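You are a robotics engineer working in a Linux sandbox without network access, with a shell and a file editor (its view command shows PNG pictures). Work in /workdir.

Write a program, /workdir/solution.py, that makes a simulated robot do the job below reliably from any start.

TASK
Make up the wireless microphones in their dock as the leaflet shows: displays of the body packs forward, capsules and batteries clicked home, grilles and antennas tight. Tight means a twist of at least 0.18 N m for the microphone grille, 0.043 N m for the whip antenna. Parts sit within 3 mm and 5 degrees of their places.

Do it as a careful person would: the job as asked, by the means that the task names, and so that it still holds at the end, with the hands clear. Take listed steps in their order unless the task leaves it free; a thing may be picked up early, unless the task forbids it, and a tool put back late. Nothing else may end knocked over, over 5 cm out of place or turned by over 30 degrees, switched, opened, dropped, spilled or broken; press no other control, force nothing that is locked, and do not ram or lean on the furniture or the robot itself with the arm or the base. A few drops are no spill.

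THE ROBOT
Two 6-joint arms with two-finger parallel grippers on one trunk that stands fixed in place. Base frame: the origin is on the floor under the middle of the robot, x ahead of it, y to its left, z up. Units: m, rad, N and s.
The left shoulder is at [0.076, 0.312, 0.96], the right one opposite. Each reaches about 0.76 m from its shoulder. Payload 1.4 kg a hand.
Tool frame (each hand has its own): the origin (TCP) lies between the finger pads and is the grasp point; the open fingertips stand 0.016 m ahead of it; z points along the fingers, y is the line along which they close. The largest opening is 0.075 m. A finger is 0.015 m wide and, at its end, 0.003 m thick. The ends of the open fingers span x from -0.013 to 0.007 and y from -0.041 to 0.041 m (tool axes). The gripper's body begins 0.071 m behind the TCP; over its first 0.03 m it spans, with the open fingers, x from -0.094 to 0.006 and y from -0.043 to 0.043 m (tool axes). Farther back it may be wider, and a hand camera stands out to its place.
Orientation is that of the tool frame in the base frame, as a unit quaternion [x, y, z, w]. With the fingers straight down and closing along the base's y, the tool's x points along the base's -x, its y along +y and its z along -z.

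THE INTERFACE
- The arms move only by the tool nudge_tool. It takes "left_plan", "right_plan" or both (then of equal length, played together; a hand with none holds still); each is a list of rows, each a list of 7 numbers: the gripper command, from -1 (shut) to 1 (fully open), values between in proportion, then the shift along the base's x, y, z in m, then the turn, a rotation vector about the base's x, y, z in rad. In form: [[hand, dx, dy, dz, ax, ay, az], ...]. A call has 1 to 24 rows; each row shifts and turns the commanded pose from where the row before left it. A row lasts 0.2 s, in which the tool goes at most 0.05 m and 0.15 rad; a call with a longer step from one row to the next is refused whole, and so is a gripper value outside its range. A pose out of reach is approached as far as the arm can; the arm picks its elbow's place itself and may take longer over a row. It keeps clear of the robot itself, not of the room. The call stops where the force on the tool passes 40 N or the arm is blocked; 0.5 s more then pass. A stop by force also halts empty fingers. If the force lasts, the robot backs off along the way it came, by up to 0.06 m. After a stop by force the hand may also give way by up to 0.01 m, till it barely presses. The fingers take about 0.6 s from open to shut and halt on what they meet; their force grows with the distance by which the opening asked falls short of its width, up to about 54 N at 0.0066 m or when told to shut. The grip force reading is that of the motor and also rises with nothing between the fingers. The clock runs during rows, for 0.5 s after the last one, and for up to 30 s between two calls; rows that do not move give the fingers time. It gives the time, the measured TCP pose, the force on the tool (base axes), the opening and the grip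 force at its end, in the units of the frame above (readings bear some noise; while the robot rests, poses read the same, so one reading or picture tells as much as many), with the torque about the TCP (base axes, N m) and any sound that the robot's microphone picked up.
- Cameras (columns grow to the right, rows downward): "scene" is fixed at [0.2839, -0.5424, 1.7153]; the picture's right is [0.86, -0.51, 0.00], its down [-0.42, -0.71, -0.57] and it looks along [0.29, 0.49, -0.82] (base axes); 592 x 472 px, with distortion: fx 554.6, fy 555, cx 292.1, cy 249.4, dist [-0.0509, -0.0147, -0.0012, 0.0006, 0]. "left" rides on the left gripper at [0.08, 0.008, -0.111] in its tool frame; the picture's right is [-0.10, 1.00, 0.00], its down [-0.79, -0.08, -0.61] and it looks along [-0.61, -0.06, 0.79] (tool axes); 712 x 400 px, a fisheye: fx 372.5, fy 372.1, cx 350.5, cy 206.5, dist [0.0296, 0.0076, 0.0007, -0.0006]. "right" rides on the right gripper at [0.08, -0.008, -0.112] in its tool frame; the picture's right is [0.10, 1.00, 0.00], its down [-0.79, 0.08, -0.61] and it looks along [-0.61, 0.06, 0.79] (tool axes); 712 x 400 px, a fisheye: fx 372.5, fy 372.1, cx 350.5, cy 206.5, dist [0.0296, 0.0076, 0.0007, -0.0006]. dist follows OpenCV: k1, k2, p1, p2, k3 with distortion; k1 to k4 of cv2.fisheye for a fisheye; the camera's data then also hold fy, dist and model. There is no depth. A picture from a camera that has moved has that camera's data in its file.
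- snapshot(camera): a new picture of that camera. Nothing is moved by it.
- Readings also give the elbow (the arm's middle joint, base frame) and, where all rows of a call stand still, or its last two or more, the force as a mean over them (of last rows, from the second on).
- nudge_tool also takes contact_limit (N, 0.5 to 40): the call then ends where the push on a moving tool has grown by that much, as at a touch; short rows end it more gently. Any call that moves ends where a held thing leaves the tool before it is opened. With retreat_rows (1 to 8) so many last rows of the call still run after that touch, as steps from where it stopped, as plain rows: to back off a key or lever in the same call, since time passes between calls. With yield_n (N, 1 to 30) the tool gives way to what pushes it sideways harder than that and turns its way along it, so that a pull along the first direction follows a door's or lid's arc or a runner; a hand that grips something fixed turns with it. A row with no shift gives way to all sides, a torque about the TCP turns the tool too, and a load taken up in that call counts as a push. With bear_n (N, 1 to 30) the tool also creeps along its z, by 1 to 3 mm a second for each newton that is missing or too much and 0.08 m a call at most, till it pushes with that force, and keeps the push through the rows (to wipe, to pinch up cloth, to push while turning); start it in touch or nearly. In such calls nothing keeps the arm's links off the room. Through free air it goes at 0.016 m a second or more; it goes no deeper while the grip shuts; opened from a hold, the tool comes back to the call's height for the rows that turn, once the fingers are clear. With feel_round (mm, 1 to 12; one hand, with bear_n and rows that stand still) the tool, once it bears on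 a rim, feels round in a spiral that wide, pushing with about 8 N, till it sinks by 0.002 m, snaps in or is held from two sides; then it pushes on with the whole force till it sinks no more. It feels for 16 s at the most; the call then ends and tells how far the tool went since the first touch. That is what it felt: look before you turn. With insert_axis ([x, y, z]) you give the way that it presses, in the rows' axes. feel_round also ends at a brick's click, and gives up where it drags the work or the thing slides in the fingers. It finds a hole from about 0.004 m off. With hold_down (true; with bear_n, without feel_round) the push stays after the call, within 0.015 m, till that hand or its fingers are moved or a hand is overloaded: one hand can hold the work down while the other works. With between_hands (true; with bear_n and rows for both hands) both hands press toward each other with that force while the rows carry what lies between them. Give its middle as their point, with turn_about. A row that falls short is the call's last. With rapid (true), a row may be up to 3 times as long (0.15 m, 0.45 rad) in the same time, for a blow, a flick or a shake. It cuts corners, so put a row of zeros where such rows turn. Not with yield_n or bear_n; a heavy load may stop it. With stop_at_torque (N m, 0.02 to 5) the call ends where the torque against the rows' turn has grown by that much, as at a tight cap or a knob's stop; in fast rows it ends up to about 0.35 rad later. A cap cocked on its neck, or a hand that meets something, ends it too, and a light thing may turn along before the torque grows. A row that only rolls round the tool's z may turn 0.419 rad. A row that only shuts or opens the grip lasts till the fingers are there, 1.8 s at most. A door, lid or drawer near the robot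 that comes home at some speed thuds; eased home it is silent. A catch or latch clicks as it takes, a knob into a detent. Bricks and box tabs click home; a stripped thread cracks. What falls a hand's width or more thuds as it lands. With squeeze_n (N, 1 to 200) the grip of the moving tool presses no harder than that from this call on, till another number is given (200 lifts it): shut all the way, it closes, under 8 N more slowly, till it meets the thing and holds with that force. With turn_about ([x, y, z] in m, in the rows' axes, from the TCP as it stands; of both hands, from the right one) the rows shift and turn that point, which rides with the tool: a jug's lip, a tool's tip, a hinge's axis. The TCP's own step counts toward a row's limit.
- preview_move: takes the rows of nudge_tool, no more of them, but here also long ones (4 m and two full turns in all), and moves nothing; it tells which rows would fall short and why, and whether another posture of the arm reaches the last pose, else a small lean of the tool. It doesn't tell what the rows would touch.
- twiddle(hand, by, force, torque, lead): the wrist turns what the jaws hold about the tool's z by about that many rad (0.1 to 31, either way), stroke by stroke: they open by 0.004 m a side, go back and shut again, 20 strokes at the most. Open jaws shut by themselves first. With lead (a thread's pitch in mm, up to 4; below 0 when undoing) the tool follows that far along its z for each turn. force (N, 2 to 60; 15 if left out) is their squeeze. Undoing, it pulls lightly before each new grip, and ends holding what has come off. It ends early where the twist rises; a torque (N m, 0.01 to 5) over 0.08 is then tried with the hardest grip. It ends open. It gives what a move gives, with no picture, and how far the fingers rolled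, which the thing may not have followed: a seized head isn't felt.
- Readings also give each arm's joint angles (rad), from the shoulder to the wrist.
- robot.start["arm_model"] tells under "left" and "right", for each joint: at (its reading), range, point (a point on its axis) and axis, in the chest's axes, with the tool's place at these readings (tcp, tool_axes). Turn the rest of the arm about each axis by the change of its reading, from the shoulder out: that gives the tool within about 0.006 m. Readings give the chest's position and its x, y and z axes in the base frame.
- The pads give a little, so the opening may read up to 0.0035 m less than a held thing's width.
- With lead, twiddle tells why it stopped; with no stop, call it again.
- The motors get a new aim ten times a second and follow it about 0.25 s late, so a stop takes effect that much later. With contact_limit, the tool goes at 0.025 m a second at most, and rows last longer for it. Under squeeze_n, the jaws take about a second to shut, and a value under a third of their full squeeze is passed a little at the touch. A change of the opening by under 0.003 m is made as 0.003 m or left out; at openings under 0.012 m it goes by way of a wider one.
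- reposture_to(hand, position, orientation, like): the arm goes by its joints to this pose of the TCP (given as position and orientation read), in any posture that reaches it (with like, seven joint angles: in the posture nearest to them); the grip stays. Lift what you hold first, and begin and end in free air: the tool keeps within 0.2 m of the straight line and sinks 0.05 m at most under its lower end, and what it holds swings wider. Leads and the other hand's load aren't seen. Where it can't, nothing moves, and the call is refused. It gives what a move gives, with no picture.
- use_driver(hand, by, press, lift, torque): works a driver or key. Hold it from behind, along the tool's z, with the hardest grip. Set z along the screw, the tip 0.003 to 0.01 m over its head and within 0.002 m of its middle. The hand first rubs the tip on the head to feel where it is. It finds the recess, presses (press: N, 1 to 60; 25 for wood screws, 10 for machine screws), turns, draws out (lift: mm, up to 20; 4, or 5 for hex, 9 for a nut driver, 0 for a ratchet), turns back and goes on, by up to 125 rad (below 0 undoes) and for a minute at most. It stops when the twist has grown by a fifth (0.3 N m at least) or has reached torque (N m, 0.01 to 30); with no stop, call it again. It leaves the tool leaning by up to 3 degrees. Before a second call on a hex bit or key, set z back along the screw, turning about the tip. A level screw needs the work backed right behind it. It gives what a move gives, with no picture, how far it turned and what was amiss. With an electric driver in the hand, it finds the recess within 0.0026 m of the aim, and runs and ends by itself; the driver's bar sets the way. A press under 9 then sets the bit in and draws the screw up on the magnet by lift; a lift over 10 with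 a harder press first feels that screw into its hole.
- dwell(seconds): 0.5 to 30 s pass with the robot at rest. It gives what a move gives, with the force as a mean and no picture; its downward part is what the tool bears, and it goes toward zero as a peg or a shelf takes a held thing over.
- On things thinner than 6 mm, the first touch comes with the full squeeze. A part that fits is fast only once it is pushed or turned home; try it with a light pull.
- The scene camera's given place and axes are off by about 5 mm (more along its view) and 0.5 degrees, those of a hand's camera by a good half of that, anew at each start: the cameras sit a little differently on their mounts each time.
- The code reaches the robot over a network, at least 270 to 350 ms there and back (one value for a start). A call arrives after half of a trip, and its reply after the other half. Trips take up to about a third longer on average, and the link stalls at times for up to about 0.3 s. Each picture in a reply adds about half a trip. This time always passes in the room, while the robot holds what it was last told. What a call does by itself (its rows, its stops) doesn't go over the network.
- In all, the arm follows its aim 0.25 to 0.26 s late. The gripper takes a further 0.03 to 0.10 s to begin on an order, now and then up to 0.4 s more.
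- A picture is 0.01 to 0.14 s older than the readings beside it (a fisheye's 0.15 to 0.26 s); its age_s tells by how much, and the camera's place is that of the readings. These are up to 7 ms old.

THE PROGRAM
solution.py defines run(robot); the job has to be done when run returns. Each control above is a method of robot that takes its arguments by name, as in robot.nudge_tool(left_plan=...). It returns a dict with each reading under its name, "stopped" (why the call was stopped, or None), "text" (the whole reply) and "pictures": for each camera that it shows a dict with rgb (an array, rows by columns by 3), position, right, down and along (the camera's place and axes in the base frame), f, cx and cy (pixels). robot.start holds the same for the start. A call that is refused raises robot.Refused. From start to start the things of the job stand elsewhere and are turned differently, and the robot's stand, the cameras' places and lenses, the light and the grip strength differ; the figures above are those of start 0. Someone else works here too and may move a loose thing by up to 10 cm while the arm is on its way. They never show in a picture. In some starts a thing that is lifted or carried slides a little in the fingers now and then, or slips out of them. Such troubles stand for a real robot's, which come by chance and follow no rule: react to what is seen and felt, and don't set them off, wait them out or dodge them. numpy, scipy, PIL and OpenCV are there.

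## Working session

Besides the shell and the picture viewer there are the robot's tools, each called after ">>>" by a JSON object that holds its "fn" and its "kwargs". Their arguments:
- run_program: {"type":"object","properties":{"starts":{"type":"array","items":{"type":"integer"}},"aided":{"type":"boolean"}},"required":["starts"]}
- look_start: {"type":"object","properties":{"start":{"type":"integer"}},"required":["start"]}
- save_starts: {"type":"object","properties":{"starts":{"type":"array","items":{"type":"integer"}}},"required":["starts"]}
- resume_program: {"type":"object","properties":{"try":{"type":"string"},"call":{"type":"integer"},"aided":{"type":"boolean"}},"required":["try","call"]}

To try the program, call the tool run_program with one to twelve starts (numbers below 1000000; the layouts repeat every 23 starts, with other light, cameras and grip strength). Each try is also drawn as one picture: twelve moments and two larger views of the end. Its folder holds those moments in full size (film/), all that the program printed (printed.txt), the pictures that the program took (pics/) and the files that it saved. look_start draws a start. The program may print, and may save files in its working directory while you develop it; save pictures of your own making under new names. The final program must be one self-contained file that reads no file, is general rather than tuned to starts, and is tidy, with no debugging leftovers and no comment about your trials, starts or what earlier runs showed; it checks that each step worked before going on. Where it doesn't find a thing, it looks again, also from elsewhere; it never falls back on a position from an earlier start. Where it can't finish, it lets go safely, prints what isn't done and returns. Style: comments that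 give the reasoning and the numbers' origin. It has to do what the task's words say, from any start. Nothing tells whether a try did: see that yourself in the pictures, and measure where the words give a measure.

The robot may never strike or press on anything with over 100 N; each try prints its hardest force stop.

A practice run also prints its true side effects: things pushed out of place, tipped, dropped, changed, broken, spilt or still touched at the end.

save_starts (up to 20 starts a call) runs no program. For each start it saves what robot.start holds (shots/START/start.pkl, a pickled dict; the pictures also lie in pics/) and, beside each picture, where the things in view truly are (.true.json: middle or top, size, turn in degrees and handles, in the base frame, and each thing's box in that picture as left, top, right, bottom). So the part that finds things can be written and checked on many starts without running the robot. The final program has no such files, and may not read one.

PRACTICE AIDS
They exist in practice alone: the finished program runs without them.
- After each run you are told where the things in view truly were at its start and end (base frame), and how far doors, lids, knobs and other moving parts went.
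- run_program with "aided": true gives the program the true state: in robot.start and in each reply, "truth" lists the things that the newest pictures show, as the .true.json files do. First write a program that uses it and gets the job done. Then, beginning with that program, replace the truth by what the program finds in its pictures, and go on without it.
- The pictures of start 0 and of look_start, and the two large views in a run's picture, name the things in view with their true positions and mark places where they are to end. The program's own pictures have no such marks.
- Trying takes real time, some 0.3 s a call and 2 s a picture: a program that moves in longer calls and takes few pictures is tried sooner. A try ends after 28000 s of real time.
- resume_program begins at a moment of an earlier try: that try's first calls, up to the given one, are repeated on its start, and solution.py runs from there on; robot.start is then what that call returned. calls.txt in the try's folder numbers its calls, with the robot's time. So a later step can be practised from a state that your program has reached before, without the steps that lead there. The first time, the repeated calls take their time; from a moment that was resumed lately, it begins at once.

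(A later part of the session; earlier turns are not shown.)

```bash
cd /workdir && ls && wc -l src/*.py && du -sh runs
```

```text
__pycache__
dev
pics
runs
shots
solution.py
src
start0
view
   164 src/a_geometry.py
   236 src/b_shapes.py
   331 src/c_vision.py
   233 src/c_vision2.py
   328 src/d_arm.py
   461 src/e_sight.py
   195 src/e_world.py
   201 src/f_plan.py
   476 src/g_skills.py
   293 src/h_fitting.py
   237 src/h_making_way.py
   229 src/i_job.py
  3384 total
1.7G	runs
```

```bash
cd /workdir && cat src/f_plan.py
```

```text
# ----------------------------------------------------------------------------
# Choosing grasps. A part goes to its seat in one grasp if some grasp fits both
# where it lies and where it belongs; else it is put down on the way, turned or
# nearer the other arm, and taken anew.
# ----------------------------------------------------------------------------
# Right by the robot's shelf the hand has to lean backward, and 37 degrees is as far as the table lets it.
TILTS = np.r_[-165:0:15, 0:30:10, 30:80:5, 80:130:10, 135:181:15, -127, -53, -37, 127] * DEG
APPROACH_GAP, RELEASE_GAP = 16 * MM, 8 * MM  # opening beyond the part's width
BACK_OFF = 60 * MM
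NO = np.inf


class Grasps:
    """Tool poses in a part's frame, each with the width of the part there and a cost."""

    def __init__(self, rows):
        self.T, self.width, self.cost = (np.array(column) for column in zip(*rows))


def family(azimuths, width, heights, contacts, turn=UPRIGHT):
    """Grasps, in degrees and mm, whose jaws close square to the part's length while the tool tilts from it by any of TILTS.

    A height is (how far up the part, cost); a contact is (x, z, cost), the spot on the pads that takes it.
    A `turn` of the whole family makes the jaws close on the part's ends instead.
    """
    return [(shift(0, 0, height * MM) @ turn @ leaning(azimuth * DEG, tilt) @ shift(-x * MM, 0, -z * MM), width * MM, dear + shallow)
            for azimuth in azimuths for height, dear in heights for x, z, shallow in contacts for tilt in TILTS]


def grasps_of(*families):
    return Grasps([row for arguments in families for row in family(*arguments)])


DEEP, SHALLOW, TIP, VERY_TIP = (0, 2, 0.0), (1.5, 8, 0.3), (2, 11.5, 0.7), (2.5, 13.3, 1.2)
PACK_GRASPS = grasps_of(((90, 270), 64, ((62, 0.3), (72, 0.5)), (DEEP, SHALLOW)),
                        ((0, 180), 32, ((58, 0.0), (70, 0.1)), (DEEP,)))
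RING_GRASPS = grasps_of(((0,), 35, ((6.5, 0), (8, 0.3), (9.5, 0.8)), (TIP,)))
GRASPS = {
    HANDLE: grasps_of(((0,), 33, ((75, 0.1), (95, 0.0), (115, 0.3)), (DEEP, SHALLOW))),
    RED_RING: RING_GRASPS, BLUE_RING: RING_GRASPS,
    CAPSULE: grasps_of(((0,), 20, ((15, 0), (18, 0.3), (21, 1.0)), (DEEP, SHALLOW, TIP)),
                       ((0, 180), 26, ((13, 0.5),), (TIP,), rot_z(np.pi / 2) @ rot_x(np.pi / 2))),
    GRILLE: grasps_of(((0,), 47, ((31, 0),), (DEEP, SHALLOW))),
    BLACK_PACK: PACK_GRASPS, BEIGE_PACK: PACK_GRASPS,
    ANTENNA: grasps_of(((0,), 12.8, ((22, 0), (28, 0.2)), (DEEP, SHALLOW, TIP, VERY_TIP))),
    BATTERY: grasps_of(((90, 270), 36, ((31, 0), (52, 0)), (SHALLOW, TIP, VERY_TIP)),
                       ((0, 180), 14, ((52, 0),), (SHALLOW,)),
                       ((0, 180), 61.6, ((30.8, 0.5),), (TIP, VERY_TIP, (4, 15, 2.0)), rot_x(np.pi / 2))),
}

# Shut fingers press with the front edge of their tips; these poses hover 4 mm over a part's top.
FINGER_EDGE, PRESS_HOVER = np.array([6.5, 0, 16.5]) * MM, 4 * MM
PRESSES = {shape: grasps_of((azimuths, 0, (((shape.size[2] + PRESS_HOVER) / MM, 0),), ((*FINGER_EDGE[::2] / MM, 0),)))
           for shape, azimuths in ((CAPSULE, (0,)), (BATTERY, range(0, 180, 15)))}


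def alike(shape, T):
    """The poses that can't be told from T, as far as jaws that close level can use them."""
    if shape is BATTERY:
        return T @ rot_z(np.array([0, np.pi]))
    if shape not in ROUND:
        return T[None]
    if abs(T[2, 2]) > 0.9:
        return T @ rot_z(np.arange(0, 360, 10) * DEG)
    poses = T @ rot_z(np.arctan2(T[2, 1], T[2, 0]) + np.array([0, np.pi]))
    return np.concatenate([poses, poses @ upside_down(shape)]) if shape in RINGS else poses


def strain(q):
    """The cost of a posture: joints near their ends, an elbow nearly straight, a wrist bent far sideways."""
    room = joint_room(q)
    cost = 2.5 * np.exp(-np.maximum(room, 0) / 0.12) + 0.8 * np.exp(-np.maximum(q[..., 2] - ELBOW_BEND, 0) / 0.3)
    return np.where((room > 0.05) & (q[..., 2] > ELBOW_BEND + 0.12), cost + 0.35 * q[..., 4] ** 2, NO)


def toll_for(thing, T):
    """The cost of putting a thing down in a pose. A battery that stands on its end tips easily."""
    return 1.2 + 2.5 * (thing.shape is BATTERY and T[2, 2] > 0.9)


def hardest_push(side, q, point):
    """The robot calls its arm blocked when a wrist joint gives way by 0.45 rad, which takes 4.5 N m."""
    return 4.2 / np.maximum(np.abs(levers(side, q, point)[..., 3:]).max(-1), 0.01)


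class Station:
    """A pose of a part with the cost of each arm, equivalent pose and grasp there.

    Reach is cheap to reckon and done at once; room is looked at only when a plan wants the station.
    The hand has to be able to back off, to `lift` the part and to open by `gap`; with `swing`, to turn
    it clockwise by so many steps of 10 degrees; with `pushing`, it should be able to bear down hard.
    `skews` are the angles, seen from above, by which the jaws may be out of square with the part.
    """

    def __init__(self, world, thing, T, lift=0.03, gap=APPROACH_GAP, grasps=None, toll=0.0, swing=0, pushing=False, skews=(0,)):
        self.world, self.thing, self.T, self.lift, self.gap, self.swing = world, thing, T, lift, gap, swing
        self.grasps, self.toll, self.checked, self.skewed = grasps or GRASPS[thing.shape], toll, False, any(skews)
        middle, poses = shift(place(T, thing.shape.centre)), alike(thing.shape, T)
        self.poses = np.concatenate([middle @ rot_z(skew) @ inverse(middle) @ poses for skew in skews[:len(skews) if len(poses) < 5 else 1]])
        self.opening = np.minimum(self.grasps.width + gap, WIDEST)
        tools = self.poses[:, None] @ self.grasps.T
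        # The jaws have to close level and come from above or from the side.
        usable = (np.abs(tools[..., 2, 1]) < 0.3) & (tools[..., 2, 2] < 0.2)
        self.cost = np.full((2,) + usable.shape, NO)

        def reach_cost(arm, tools):
            q = arm.joints(self.stops(tools))
            weak = np.maximum(28 - hardest_push(arm.side, q[0], FINGER_EDGE), 0) if pushing else 0
            return strain(q).max(0) + toll + 0.3 * weak

        for arm, cost in zip(world.arms, self.cost):
            cost[usable] = in_batches(partial(reach_cost, arm), 1000, tools[usable])

    def stops(self, tools):
        """These tool poses as they are, backed off, lifted, and half backed off."""
        return np.array([tools, tools @ shift(0, 0, -BACK_OFF), shift(0, 0, self.lift) @ tools, tools @ shift(0, 0, -BACK_OFF / 2)])

    def room(self, arm, stop, v, g):
        return self.world.room(arm, arm.joints(self.stops(self.poses[v] @ self.grasps.T[g])[stop]), self.opening[g], low=True,
                               instead={self.thing: None if stop == 2 else self.T}, partner=(arm.partner.home, WIDEST))

    def check(self):
        if self.checked:
            return self
        for arm, cost in zip(self.world.arms, self.cost):
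            for stop, weight in enumerate((3, 2, 1, 0)):
                room = in_batches(partial(self.room, arm, stop), 200, *np.nonzero(cost < NO))
                cost[cost < NO] += np.where(room > 0.5 * MM, weight * np.exp(-np.abs(room) / (3.5 * MM)), NO)
        self.cost = np.max([np.roll(self.cost, steps, 1) for steps in range(self.swing + 1)], 0)
        self.checked = True
        return self

    def best(self):
        return self.cost.min(1)

    def pose_for(self, a, g):
        return self.poses[self.cost[a, :, g].argmin()]


def plan_legs(start, goal, stops, tolls):
    """The cheapest chain of (arm index, grasp index, from, to) between two stations, or None. `tolls` add to each arm's grasps."""
    start.check()
    goal.check()
    grasp_cost = start.grasps.cost + tolls
    while True:
        via = np.array([stop.best() for stop in stops]).reshape((len(stops),) + start.best().shape)
        # holding[n][arm, grasp]: the cost of having the part in that grasp after putting it down n times
        holding, came = [start.best() + grasp_cost], []
        for _ in range(3 if stops else 0):
            arriving = (holding[-1] + via).reshape(len(stops), -1)
            leaving = arriving.min(1)[:, None, None] + via + grasp_cost
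            came.append((leaving.argmin(0), arriving.argmin(1)))
            holding.append(leaving.min(0))
        totals = np.array(holding) + goal.best()
        if not np.isfinite(totals.min()):
            return None
        n, a, g = np.unravel_index(totals.argmin(), totals.shape)
        legs, to = [], goal
        for stop_for, grasp_for in reversed(came[:n]):
            s = stop_for[a, g]
            legs.insert(0, (a, g, stops[s], to))
            to, (a, g) = stops[s], np.unravel_index(grasp_for[s], via.shape[1:])
        legs.insert(0, (a, g, start, to))
        unchecked = [leg[3] for leg in legs if not leg[3].checked]
        if not unchecked:
            return legs
        for stop in unchecked:
            stop.check()


# Screwing. Straight down, the hands reach hardly any seat, so a hand takes the part from the side and
# swings round it, stroke by stroke.
SWING_STEP = 5 * DEG
SWING_GAP = 12 * MM
TURNING = {GRILLE: GRASPS[GRILLE], ANTENNA: grasps_of(((0,), 12.8, ((22, 0),), (DEEP, SHALLOW)))}


def widest_swing(world, arm, thing, leant, margin):
    """The best (cost, grasp, lowest heading, highest heading, heading to come and go by). Wide swings need few strokes.

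    The hand has to be able to go along when the part gives way by `leant`, with that `margin` left in each joint.
    """
    grasps = TURNING[thing.shape]
    tools = thing.T @ rot_z(np.arange(0, 2 * np.pi - 1e-6, SWING_STEP))[:, None] @ grasps.T
    q = arm.joints(np.array([tools, tools @ shift(0, 0, -BACK_OFF)]))
    cost = np.where((tools[..., 2, 2] < 0.2) & (tools[..., 2, 0] < 0.1), strain(q) + grasps.cost, NO)
    cost[0, joint_room(arm.joints(leant @ tools)) < margin] = NO
    room = in_batches(lambda q: world.room(arm, q, grasps.width[0] + SWING_GAP, partner=(arm.partner.home, WIDEST)), 200, q[cost < NO])
    cost[cost < NO] += np.where(room > 2.5 * MM, 2 * np.exp(-np.abs(room) / (5 * MM)), NO)
    at, away = cost
    best, worst, entry = (NO,), at, away
    for steps in range(1, 21):
        worst, entry = np.maximum(worst, np.roll(at, -steps, 0)), np.minimum(entry, np.roll(away, -steps, 0))
        total = worst + 0.3 * entry + 30 / steps
        k, g = np.unravel_index(total.argmin(), total.shape)
        if steps >= 5 and total[k, g] < best[0]:
            door = np.roll(away[:, g], -k)[:steps + 1].argmin()
            best = (total[k, g], g, *((k + np.array([0, steps, door])) * SWING_STEP))
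    return best
```

```bash
cd /workdir && cat src/h_making_way.py src/i_job.py
```

```text
# ----------------------------------------------------------------------------
# Making way, where no grasp brings a part to its seat
# ----------------------------------------------------------------------------
FINGERTIP = np.array([1.5, 0, 16.5]) * MM
HOLLOWS = {DOCK: [brick((x - 33.5, x + 33.5), (y - 12.5, y + 16.4), (10, 99), HOLE) for x, y in POCKETS],
           **dict.fromkeys(RINGS, [tube(13.5, -99, 99, HOLE)])}
PART_PULLS, DOCK_PULLS = (0.08, 0.14, 0.2, 0.26), (0.04, 0.07, 0.1, 0.14)
SQUARE = [{}, {'gap': RELEASE_GAP}]
SKEWED = [{'gap': 26 * MM, 'skews': np.array([-30, -15, 15, 30]) * DEG}]  # more askew, the jaws squeeze a part out
# The walls beside and behind the dock's pockets: their middles (x, y), the way that they run, and their thickness.
WALLS = ((71, 10, 90, 15), (153.7, 10, 90, 16.5), (30, 37, 0, 25.5), (112, 37, 0, 25.5))
# A way to take hold of a thing for sliding it: `hitch` is the point of the thing that follows the hand, if that
# moves at an angle to the fingers that is within `angles`.
Hold = namedtuple('Hold', 'cost arm tool width hitch angles')


def trailed(thing, hitch, pull):
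    """How a thing moves when a point of it is pulled along. The dock's far end follows that point as a trailer does."""
    move, tail = np.eye(4), place(thing.T, (-0.14, 0, 0))
    for k in range(8):
        at = hitch + pull * k / 8
        lever = (at - place(move, tail)) * [1, 1, 0]
        turn = np.cross(lever, pull / 8)[2] / (lever @ lever) * (thing.shape is DOCK)
        move = shift(at + pull / 8) @ rot_z(turn) @ shift(-at) @ move
    return move


def pinches(dock):
    """Sets of (tool poses, costs, width, hitch, angles) in which the jaws stand astride a wall of the dock."""
    tilt, turn, aside, depth = (a.ravel() for a in np.meshgrid(
        np.r_[-60:61:10] * DEG, [0, np.pi], np.r_[-16, -8:9:4, 16] * MM, np.r_[13, 17, 22] * MM))
    for x, y, way, thickness in WALLS:
        wall = dock.T @ shift(x * MM, y * MM, DOCK_TOP * MM) @ rot_z(way * DEG)
        tools = wall @ rot_z(turn) @ shift(aside, 0, -depth) @ leaning(0, tilt) @ shift(-FINGERTIP)
        yield tools, 20 * np.abs(aside) - 100 * depth, thickness * MM, wall[:3, 3], (0, 180)


def hooks(thing, arm):
    """Likewise for the shut fingertips behind a thing or on its top, which draw it toward the wrist.

    From inside a ring they can only push it: drawn by its near rim, it rears up. Rolled on its side, the hand
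    keeps its camera off the table and so reaches farther than for a grasp.
    """
    hitch = np.r_[thing.middle[:2], place(thing.T, thing.shape.skin)[:, 2].max()]
    behind = (np.r_[15 if thing.shape in RINGS else -9:70:6], np.r_[-5, 4, 6, 9, 15], (160, 180))
    for beyonds, depths, angles in [behind] + [(np.r_[0, 7], np.r_[4, 6, 9], (0, 65))] * (thing.shape in RINGS):
        tilt, roll, beyond, depth = (a.ravel() for a in np.meshgrid(
            np.r_[0:50:15, 50:74:3] * DEG, np.r_[-90, -60, 0, 60, 90] * DEG, beyonds * MM, depths * MM))
        for heading in np.arctan2(*(hitch - BASE[arm.side])[1::-1]) + np.arange(-60, 61, 20) * DEG:
            tools = shift(hitch) @ rot_z(heading) @ shift(beyond, 0, -depth) @ leaning(0, tilt) @ rot_z(roll) @ shift(-FINGERTIP)
            yield tools, tilt + 20 * np.abs(beyond) - 200 * depth, 0.0, hitch, angles


class Mover(Fitter):
    def relocate(self, thing, spots, distance, kinds=SQUARE + SKEWED):
        """Put a loose thing down so far from these spots, by one of these kinds of grasp. Gives whether it could be."""
        world = self.world
        places = [T for T in world.places(thing) if np.linalg.norm((T[:3, 3] - spots)[:, :2], axis=1).min() > distance]
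        stops = [Station(world, thing, shift(0, 0, 5 * MM) @ T, toll=toll_for(thing, T)) for T in places]
        for options in kinds * bool(stops):
            start = Station(world, thing, thing.T, **options).check()
            while (cost := start.best() + start.grasps.cost + [stop.best() for stop in stops]).min() < NO:
                s, a, g = np.unravel_index(cost.argmin(), cost.shape)
                if stops[s].checked:
                    print('  relocate', thing.name, list(options), '%.1f' % cost.min(), world.arms[a].side, TILTS[g % len(TILTS)] / DEG, g // len(TILTS), start.cost[a, :, g].argmin())  # DEV
                    self.pick(world.arms[a], thing, start, g)
                    self.set_aside(world.arms[a], places)
                    return True
                stops[s].check()
        return False

    def move_blocker(self, thing, seat, shapes):
        """Put aside one of the fewest parts of these shapes that keep a thing from its seat. Gives whether there was one."""
        def works_without(parts):
            with self.world.supposing(dict.fromkeys(parts)):
                return self.plan(thing, seat)

        def distance(part):
            return np.linalg.norm(part.middle - spots, axis=1).min()

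        spots = np.array([thing.middle, seat.at(0)[:3, 3]])
        parts = [t for t in self.world.things if t.loose and t.shape in shapes and t is not thing and distance(t) < 0.3]
        if not works_without(parts):
            return False
        for part in sorted(parts, key=distance, reverse=True):
            if len(parts) > 1 and works_without(set(parts) - {part}):
                parts.remove(part)
        return any(self.clear_up(part) or self.relocate(part, spots, 0.22) for part in parts)

    def holds(self, thing):
        """The ways to take hold of a thing for sliding it, the best first."""
        world, found = self.world, []

        def room(arm, q, opening):
            points, thick = world.skin(arm, arm.frames(q), opening)
            points = place(inverse(thing.T), points)
            own = np.max([thing.shape.distance(points)] + [-hollow.distance(points) for hollow in HOLLOWS.get(thing.shape, [])], 0)
            others = world.room(arm, q, opening, instead={thing: None}, low=True, partner=(arm.partner.home, WIDEST))
            return np.minimum((own - thick).min(1), others)

        for arm in world.arms:
            for tools, cost, width, hitch, angles in pinches(thing) if thing.shape is DOCK else hooks(thing, arm):
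                q = arm.joints(tools)
                cost = cost + strain(q)
                usable = np.nonzero(cost < NO)[0]
                if len(usable):
                    cost[usable[room(arm, q[usable], width and width + RELEASE_GAP) < (width and MM)]] = NO
                if cost.min() < NO:
                    found.append(Hold(cost.min(), arm, tools[cost.argmin()], width, tuple(hitch), angles))
        return sorted(found, key=lambda hold: hold.cost)

    def plan_drag(self, thing, outlook, lengths):
        """The best (outlook, hold, pull) among the shortest pulls that make `outlook()` finite."""
        world, holds = self.world, self.holds(thing)
        others = [(t.shape, t.T) for t in world.things if t.root is not thing]
        table = CELLS[world.bare][:, :2]

        def suits(hold, pull, moves):
            if not hold.angles[0] <= angle_between(pull, hold.tool[:3, 2] * [1, 1, 0]) / DEG <= hold.angles[1]:
                return False
            for move in moves[::2]:
                q = hold.arm.joints(shift(0, 0, np.array([0, 0.04])) @ move @ hold.tool)
                with world.supposing({thing: move @ thing.T}):
                    if strain(q).max() == NO or world.room(hold.arm, q, hold.width, instead={thing: None}, low=True,
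                                                           partner=(hold.arm.partner.home, WIDEST)).min() < 0:
                        return False
            return True

        for length in lengths:
            plans = []
            for angle, hitch in product(np.arange(0, 360, 15) * DEG, dict.fromkeys(hold.hitch for hold in holds)):
                pull = length * rot_z(angle)[:3, 0]
                moves = np.array([trailed(thing, hitch, share * pull) for share in np.linspace(0, 1, 9)])
                room = nearest(place(moves @ thing.T, thing.shape.skin), np.zeros(len(thing.shape.skin)), others)
                if room.min() < min(room[0] - MM, 0.008) or not inside(table, place(moves[-1], thing.middle)[:2], 0.05):
                    continue
                if hold := next((hold for hold in holds if hold.hitch == hitch and suits(hold, pull, moves)), None):
                    with world.supposing({thing: moves[-1] @ thing.T}):
                        plans.append((outlook(), hold, pull))
            best = min(plans, key=lambda plan: plan[0], default=(NO, None, None))
            holds and print('  drag', thing.name, len(holds), length, np.array([plan[0] for plan in plans]))  # DEV
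            if best[0] < NO:
                break
        return best

    def draw(self, thing, hold, pull):
        """Draw a thing along, in short steps. The soft arm would lag behind, so what each step misses by is made up for by a force.

        The dock's feet cling to the table harder than the wrist can pull, so the end that is held is raised a little.
        On a small part, the fingertips bear down.
        """
        def tool(distance, rise):
            return shift(0, 0, rise) @ trailed(thing, hold.hitch, distance * along) @ hold.tool

        def bear(T, forces):
            arm.follow([arm.joints(T)] * len(forces), speed=0.25, free=False, push=[(f, place(T, FINGERTIP)) for f in forces])
            return place(T, FINGERTIP) - place(arm.T, FINGERTIP)

        arm, along, done, stalls = hold.arm, unit(pull), 0.0, 0
        force, most, rise = (3 * UP, 16, 10 * MM) if hold.width else (-1.2 * UP, 3, 0)
        try:
            for _ in range(70):
                if joint_room(arm.joints(tool(done + 8 * MM, np.array([0, rise])))).min() < 0:
                    break
                miss = bear(tool(done + 8 * MM, rise), [force]) * [1, 1, bool(rise)]
                print('   draw %.0f' % (done * 1e3), force, miss * 1e3, arm.force, gap(arm.T, arm.tool(arm.goal))[3:] * 1e3)  # DEV
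                done += 8 * MM - miss @ along
                stalls += np.linalg.norm(force) > 0.99 * most and miss @ along > 6 * MM
                # Slack, and the give of the links, take up a centimetre or two.
                if done > np.linalg.norm(pull) + 0.015 or stalls > 3 or arm.width < hold.width - 5 * MM:
                    break
                give = arm.give_at(place(arm.T, FINGERTIP)) + MM * np.eye(3)
                force = force + 0.6 * (np.linalg.solve(give, miss) if rise else miss / (along @ give @ along))
                force *= min(most / np.linalg.norm(force), 1)
            done -= (force @ along + 2) * MM
            bear(tool(done, 0), [share * force for share in (0.6, 0.3, 0)])
        finally:
            thing.move_to(trailed(thing, hold.hitch, done * along) @ thing.T)
            thing.grain, thing.fell = np.inf, True
            thing.shake(10)
            arm.allow_for_strain()

    def drag(self, thing, outlook, lengths):
        """Slide a thing over the table to where `outlook()` is least. Gives whether there was a way to."""
        cost, hold, pull = self.plan_drag(thing, outlook, lengths)
        if cost == NO:
            return False
        arm, planned = hold.arm, thing.T
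        print('  drag', arm.side, 'tilt %.0f' % (np.arccos(-hold.tool[2, 2]) / DEG), 'roll %.0f' % (arm.joints(hold.tool)[5] / DEG), place(inverse(thing.T) @ hold.tool, FINGERTIP) * 1e3, pull * 1e3, tr(self.world, thing))  # DEV
        self.park(arm.partner)
        arm.open_to(hold.width and hold.width + RELEASE_GAP)
        self.travel(arm, arm.joints(shift(0, 0, 0.04) @ hold.tool))
        for lift in (0.03, 0.024) if hold.width else (0.02, 0.012):
            self.expect(arm, thing)
            since = thing.T @ inverse(planned) if hold.width else shift(thing.middle - place(planned, thing.shape.centre))
            arm.go(shift(0, 0, lift) @ since @ hold.tool, within=1.5 * MM, point=FINGERTIP)
        arm.follow(arm.line(since @ hold.tool), speed=0.25, free=False)
        try:
            if hold.width:
                self.grip(arm, thing, hold.width, FULL_SQUEEZE, 5 * MM)
            self.draw(thing, hold._replace(tool=since @ hold.tool, hitch=place(since, hold.hitch)), pull)
        finally:
            if hold.width:
                arm.open_to(hold.width + RELEASE_GAP)
            self.withdraw(arm, shift(0, 0, 0.04) @ arm.T)
        arm.open_to(0.05)
        print('   thought', thing.middle * 1e3)  # DEV
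        self.clear_up(thing)
        print('   now', thing.middle * 1e3, tr(self.world, thing))  # DEV
        return True

    def make_way(self, things, seat):
        """Move a part that stands in the way, else one of the things itself, else the dock. Gives whether anything was done."""
        world, dock = self.world, seat.base.root

        def grasp_cost(thing):
            return min(Station(world, thing, thing.T, **options).check().cost.min() + toll
                       for options, toll in ((SQUARE[0], 0), (SKEWED[0], 2)))

        def drag_cost(thing):
            cost = grasp_cost(thing)
            return cost if cost < NO else 5 + self.plan_drag(thing, partial(grasp_cost, thing), PART_PULLS[:2])[0]

        def dock_is_in_the_way(thing):
            with world.supposing({t: None for t in world.things if t.root is dock}):
                return drag_cost(thing) < NO

        # An antenna is hard to take up from the table, so it leaves its holder only as the last resort.
        remedies = (lambda thing: self.move_blocker(thing, seat, set(GRASPS) - {ANTENNA}),
                    lambda thing: self.relocate(thing, thing.middle[None], 0.1, SQUARE),
                    lambda thing: self.drag(thing, partial(grasp_cost, thing), PART_PULLS),
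                    lambda thing: self.relocate(thing, thing.middle[None], 0.1, SKEWED),
                    lambda thing: dock_is_in_the_way(thing) and self.drag(dock, partial(drag_cost, thing), DOCK_PULLS),
                    lambda thing: self.move_blocker(thing, seat, GRASPS))
        return any(remedy(thing) for remedy in remedies for thing in things if thing.loose)


# ----------------------------------------------------------------------------
# The job
# ----------------------------------------------------------------------------
TURN = 2 * np.pi
THREAD = 3 * TURN
# The squeezes for running a part down and for tightening it, and the twist that has to be read: what the task
# asks for, and as much again as such a reading is unsure.
SCREWS = {GRILLE: (10, FULL_SQUEEZE, 0.18 + 0.08), ANTENNA: (6, 30, 0.043 + 0.04)}
ATTEMPTS = 8
PATIENCE = 9000  # seconds after which no new attempt is begun; the job takes about a third of that


class Job(Mover):
    def __init__(self, robot):
        super().__init__(World(robot))
        world = self.world
        self.dock = Seat(world, 'the', DOCK, None)
        channels = ('CH1', 'CH2', 'CH3', 'CH4')
        # The seats in the leaflet's order. Their places are measured from parts that sit home.
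        handles = [Seat(world, name, HANDLE, self.dock, (*xy, 10)) for name, xy in zip(channels, SOCKETS)]
        packs = [Seat(world, name, shape, self.dock, (x, y + 0.5, 10))
                 for name, shape, (x, y) in zip(channels[2:], PACKS, POCKETS)]

        def pair(shapes, below, at):
            return [Seat(world, seat.name[:3], shape, seat, at) for shape, seat in zip(shapes, below)]

        self.seats = ([self.dock] + handles + pair(RINGS, handles, (0, 0, 135))
                      + pair([CAPSULE] * 2, handles, (0, 0, 155.5)) + pair([GRILLE] * 2, handles, (0, 0, 147))
                      + packs + pair([ANTENNA] * 2, packs, (22, 0, 82.5)) + pair([BATTERY] * 2, packs, (-9, 0, 33.6)))
        self.missing = set()  # what a whole search has not found

    def loose(self, seat):
        return [thing for thing in self.world.all(seat.shape) if thing.seat is None]

    def outlook(self, seats):
        """The cost of the hardest of these seats if they are filled in turn, with no loose part in the way."""
        world, worst = self.world, 0
        spare = [t for t in world.things if t.seat is None and t.shape in FITS]
        with world.supposing(dict.fromkeys(spare)):
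            for seat in seats:
                thing = next((t for t in spare if t.shape is seat.shape and t.seat is None), None)
                if thing and seat.below.part and not seat.part and worst < NO:
                    worst = max(worst, next((cost for goal in seat.stations(thing) if (cost := goal.check().cost.min()) < NO), NO))
                    thing.seat, thing.parent = seat, seat.base
                    thing.move_to(seat.at(0))
                    world.things.append(thing)
        return worst

    def bring_within_reach(self, seat):
        """Slide the dock a little if this seat is out of the hands' reach. It is drawn by an empty pocket, so
        before a pack goes in, all later seats are thought of too."""
        later = self.seats[self.seats.index(seat):]
        for seats in ([later] if seat.shape in PACKS else []) + [[seat]]:
            if self.outlook(seats) < NO:
                return
            self.clear_hands(put_down=True)
            if self.drag(self.dock.part, partial(self.outlook, seats), DOCK_PULLS):
                break
        if self.outlook([seat]) == NO:
            raise NoWay('no hand reaches its place')

    def take_up(self, seat):
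        """Get a loose part into a hand that can seat it. Gives that arm and the part's spin on the seat."""
        for _ in range(6):
            loose = sorted(self.loose(seat), key=lambda t: np.linalg.norm(t.middle - seat.at(0)[:3, 3]))
            if not loose:
                raise Trouble('it is nowhere to be seen')
            self.bring_within_reach(seat)
            if taken := self.fetch(loose, seat):
                return taken
            if not self.make_way(loose, seat):
                break
        raise NoWay('no grasp brings it to its place')

    def mount(self, seat):
        """Bring a loose part to its seat and leave it there. A capsule is clicked home while still held."""
        arm, spin = self.take_up(seat)
        arm.heard, thing, height = '', arm.load, seat.fit.landing
        try:
            self.insert(arm, seat, spin)
        except Trouble:
            # A part that is stuck in its seat, or has slipped into it, is best left there and looked at.
            aside, above, _ = seat.miss(thing)
            if arm.load and aside < 7 * MM and above < max(seat.fit.entry + (0.015 if self.slipped(arm) else -0.008), seat.fit.release):
                self.relax(arm)
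                self.leave_in(arm, seat, spin, height)
            raise
        if seat.shape is CAPSULE:
            seat.clicked = self.clicked(arm) or self.press(arm, arm.T, thing.local[:3, 3], seat.fit.release)
            height = 0
        elif seat.shape is ANTENNA:
            self.park(arm.partner)
            spins = spin @ rot_z(-np.arange(5, 31, 5) * DEG)
            arm.follow(arm.joints(self.tool_for(arm, seat.at(height - MM) @ spins)), speed=0.6, free=False)
            spin = spins[-1]
        self.leave_in(arm, seat, spin, height)

    def screw(self, seat):
        """Run a part down its thread lightly, then turn it hard till the twist that it needs has been read three times.

        Its pocket holds a pack, but a handle spins freely in its socket. Leant on at the grille, it binds there
        with ten times the force. The hand leans along the dock and bears down, so that this neither tips nor slides.
        """
        light, firm, wanted = SCREWS[seat.shape]
        along = self.dock.part.T[:3, 0] * (seat.shape is GRILLE)
        strokes = Strokes(self, seat.part, along)
        while seat.turned + 2 * (strokes.high - strokes.low) < 0.85 * THREAD:
            strokes.stroke(light, gauged=False)
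        friction = np.clip(np.mean([strokes.stroke(light) for _ in range(2)]), 0.04, 0.1)
        start = seat.turned
        while seat.tight < 3 and seat.turned < start + 2.5 * TURN:
            newtons = 7 if seat.turned < 1.25 * THREAD else 9
            force = newtons * (along - 1.15 * UP) if along.any() else None
            try:
                seat.tight += np.sum(strokes.stroke(firm, force=force) - friction > wanted) * (seat.turned > THREAD)
            except Trouble:
                # Only a part that won't turn any more rolls out of so hard a grip.
                seat.tight += strokes.arm.width < strokes.width - 5 * MM and seat.turned > THREAD
                raise
        strokes.leave()
        seat.take_to_be(0, 1)
        seat.base.jolt(2.5)
        self.confirm(strokes.arm, seat.part)
        if seat.tight < 3:
            raise Trouble('the %s did not come tight' % seat.name)

    def complete(self, seat):
        if seat is self.dock:
            if not self.world.all(DOCK):
                raise Trouble('it is nowhere to be seen')
            self.world.all(DOCK)[0].seat = seat
            return
        if seat.below.part is None and seat.below is not self.dock:
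            self.complete(seat.below)
        self.clear_up(seat.base.root)
        self.clear_up(seat.base)
        if seat.part:
            self.inspect(seat.part)  # the last attempt may have knocked it off
        else:
            seat.start_over()
            self.mount(seat)
        if seat.shape in PRESSES:
            # A click between two calls isn't heard. Such a part is known by sitting in its place, however hard it is pressed.
            seat.clicked = seat.clicked or (seat.presses > 1 and seat.sits()) or self.press_with_fingertips(seat)
            if not seat.clicked:
                raise Trouble('the %s did not click' % seat.name)
        elif seat.shape in SCREWS:
            self.screw(seat)
        elif not seat.sits():
            # No click or twist vouches for this part, and one view may mislead.
            self.inspect(seat.part)
            if not seat.sits():
                seat.part.seat = None
                raise Trouble('the %s does not sit in its place' % seat.name)
        print('   result', np.array(seat.miss(seat.part)) / [MM, MM, DEG], vs_truth(self.world, seat.part))  # DEV

    def clear_hands(self, put_down=False):
        """After trouble: let go of what is only gripped, lift what is held, and bring both arms home."""
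        world = self.world
        for turn, arm in product(range(4), world.arms):
            try:
                if arm.grip == -1 and not arm.load:
                    self.relax(arm)
                    arm.open_to(arm.width + RELEASE_GAP + 1.5 * MM)
                if turn < 1 + bool(arm.load):
                    continue
                if arm.load and (put_down or not arm.parked):
                    self.check_load(arm)
                    if world.room(arm, arm.q[None], arm.width, loaded=True)[0] < 3 * MM:
                        T = arm.T
                        self.creep(arm, lambda height, T=T: shift(0, 0, height) @ T, 0.04, 3)
                    if put_down:
                        self.set_aside(arm)
                self.park(arm)
            except Trouble as trouble:
                print(trouble)

    def attend_to(self, seat):
        """Make a few attempts at a seat. What has gone astray might stand in the way, so it is sought first."""
        world = self.world
        for arm in world.arms:
            arm.reserve = 0
        self.failures = 0
        while self.failures < ATTEMPTS and world.arms[0].time < PATIENCE:
            print('== %s  t=%.0f' % (seat.name, self.world.robot.t))  # DEV
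            try:
                if set(world.lost) - self.missing or not (seat.part or self.loose(seat)):
                    self.take_stock()
                    self.missing = set(world.lost)
                self.complete(seat)
                seat.done = True
                checkpoint(self.world.robot, self)  # DEV
                return
            except Trouble as trouble:
                print('%s: %s' % (seat.name, trouble))
                self.failures += 3 if isinstance(trouble, NoWay) else 1
                self.clear_hands(put_down=self.failures % 3 == 2)  # now and then a new grasp is tried
                world.look()
        self.clear_hands(put_down=True)

    def ready_for(self, seat):
        """Nothing goes over a part that isn't in place yet."""
        earlier = self.seats[:self.seats.index(seat)]
        return all(other.done for other in earlier if other is seat.below or (seat.shape is GRILLE and other.below is seat.below))

    def review(self):
        """Look once more at each part that shows. What is gone from its place has to be done again."""
        for seat in self.seats[1:]:
            try:
                if seat.done and seat.part and seat.shape in (GRILLE, ANTENNA, BATTERY):
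                    self.inspect(seat.part)
            except Trouble as trouble:
                print(trouble)
            seat.done = seat.done and seat.part is not None

    def work(self):
        for _ in range(2):
            for seat in self.seats:
                if not seat.done and self.ready_for(seat):
                    self.attend_to(seat)
            self.review()
            if all(seat.done for seat in self.seats):
                break
        self.clear_hands(put_down=True)
        for seat in self.seats:
            if not seat.done:
                print('not done:', seat.name)
```

```bash
cd /workdir && grep -n "TIPPING\|def places\|def plan\|def rests\|FALLS" src/*.py; cat dev/t65.py; cat dev/build.sh dev/full.py; cat dev/lint.py
```

```text
src/b_shapes.py:213:FALLS = {CAPSULE: [upside_down(CAPSULE)], GRILLE: [rolled(facet) for facet in (90, 111, 133, 156, 180)],
src/b_shapes.py:218:TIPPING = {CAPSULE: [lying(18, -20 * DEG)], GRILLE: FALLS[GRILLE][:2]}
src/e_sight.py:281:        rests = np.concatenate([[UPRIGHT]] + [rot_z(np.arange(0, 360, 6) * DEG) @ rest for rest in FALLS[GRILLE]])
src/e_sight.py:302:            balls = canvas.search(shape, FALLS[GRILLE][0], allowed, self.rng)
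src/e_sight.py:305:        rests = RESTS.get(shape, [UPRIGHT]) + FALLS.get(shape, []) * (thing.fell or shape is BATTERY)
src/e_world.py:146:    def places(self, thing):
src/e_world.py:153:        as_fallen = [rest for rest in FALLS.get(shape, []) if shape not in ROUND and rest[2, :3] @ thing.T[2, :3] > 0.7]
src/e_world.py:154:        rests, poses = RESTS.get(shape, [UPRIGHT]) + as_fallen + TIPPING.get(shape, []) * int(thing.T[2, 2] < -0.3), []
src/f_plan.py:142:def plan_legs(start, goal, stops, tolls):
src/g_skills.py:432:    def plan(self, thing, seat):
src/h_making_way.py:114:    def plan_drag(self, thing, outlook, lengths):
# every fall pose must be recoverable: t65.py seed count seatindex..
from dry import *
stub(); seed,count=int(sys.argv[1]),int(sys.argv[2]); rng=np.random.default_rng(seed)
for i in map(int,sys.argv[3:]):
  for c in range(count):
    L=int(rng.choice([0,1,3,5,6,7,8,9,10,11,12,13,14,15,16,18,19,20,21,22]))
    job,w=surveyed(L); S.w,S.log,S.hidden,S.rng=w,[],{},rng; t0=time.process_time()
    for seat in job.seats[1:i]: seat_it(w,seat,min(job.loose(seat),key=lambda t:np.linalg.norm(t.middle-seat.at(0)[:3,3])))
    seat=job.seats[i]; t=job.loose(seat)[0]; rests=[r for r in RESTS.get(t.shape,[]) if r is not UPRIGHT]+FALLS.get(t.shape,[]); k=c%len(rests)
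    a,b=t.middle,seat.at(0)[:3,3]
    while True:
        p=a+rng.uniform(0,.8)*(b-a)+rng.normal(size=3)*.05; T=resting(t.shape,rests[k],p,rng.uniform(0,7))
        if nearest(place(T,t.shape.skin)[None],np.zeros(len(t.shape.skin)),[(x.shape,x.T) for x in w.things if x is not t])[0]>.001 and p[0]>.27: break
    t.rest_on(None,T,RESTING); t.fell=True
    try: job.attend_to(seat)
    except Exception: S.log.append('CRASH '+" ; ".join(l.strip() for l in traceback.format_exc().splitlines() if "^^" not in l)[-500:])
    print('ok  ' if seat.done else 'FAIL','L%d %s pose %d at %s h%.0f cpu %.0f t %.0f:'%(L,seat.name,k,(p[:2]*1e3).round(),np.arctan2(T[1,2],T[0,2])/DEG,time.process_time()-t0,w.robot.t),' | '.join(s[:50] for s in S.log),flush=True)
#!/bin/sh
cd /workdir; cat src/[a-y]_*.py dev/dbg.py "$@" > solution.py; python3 -m py_compile solution.py
def run(robot):
    job = Job(Spy(robot)); job.work()
    builtins.print('t=%.0f calls=%d looks=%d undone=%s' % (job.world.robot.t, job.world.robot.n, LOOKS[0], [s.name for s in job.seats if not s.done]))
# names that are called in a function although a parameter or local shadows a global function; unknown names; unused globals
import ast,builtins,sys,re
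src=open(sys.argv[1] if len(sys.argv)>1 else '/workdir/solution.py').read(); t=ast.parse(src)
top={n.name for n in t.body if isinstance(n,(ast.FunctionDef,ast.ClassDef))}
glob=set(top)|set(dir(builtins))
for n in t.body:
    if isinstance(n,(ast.Import,ast.ImportFrom)): glob|={(a.asname or a.name).split('.')[0] for a in n.names}
    elif not isinstance(n,(ast.FunctionDef,ast.ClassDef)): glob|={x.id for x in ast.walk(n) if isinstance(x,ast.Name) and isinstance(x.ctx,ast.Store)}
fns=[n for n in t.body if isinstance(n,ast.FunctionDef)]+[m for n in t.body if isinstance(n,ast.ClassDef) for m in n.body if isinstance(m,ast.FunctionDef)]
for f in fns:
    loc={x.arg for x in ast.walk(f) if isinstance(x,ast.arg)}|{x.id for x in ast.walk(f) if isinstance(x,ast.Name) and isinstance(x.ctx,ast.Store)}
    inner={x.name for x in ast.walk(f) if isinstance(x,(ast.FunctionDef,ast.ClassDef,ast.ExceptHandler))}|{(a.asname or a.name) for x in ast.walk(f) if isinstance(x,(ast.Import,ast.ImportFrom)) for a in x.names}
    called={x.func.id for x in ast.walk(f) if isinstance(x,ast.Call) and isinstance(x.func,ast.Name)}
    if loc&called&top: print('SHADOW',f.name,loc&called&top)
    unk={x.id for x in ast.walk(f) if isinstance(x,ast.Name)}-loc-inner-glob
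    if unk: print('UNKNOWN',f.name,unk)
for name in sorted((glob-set(dir(builtins)))|{f.name for f in fns}):
    if not name.startswith('__') and len(re.findall(r'\b%s\b'%name,src))<2 and len(sys.argv)>1: print('unused',name)
```

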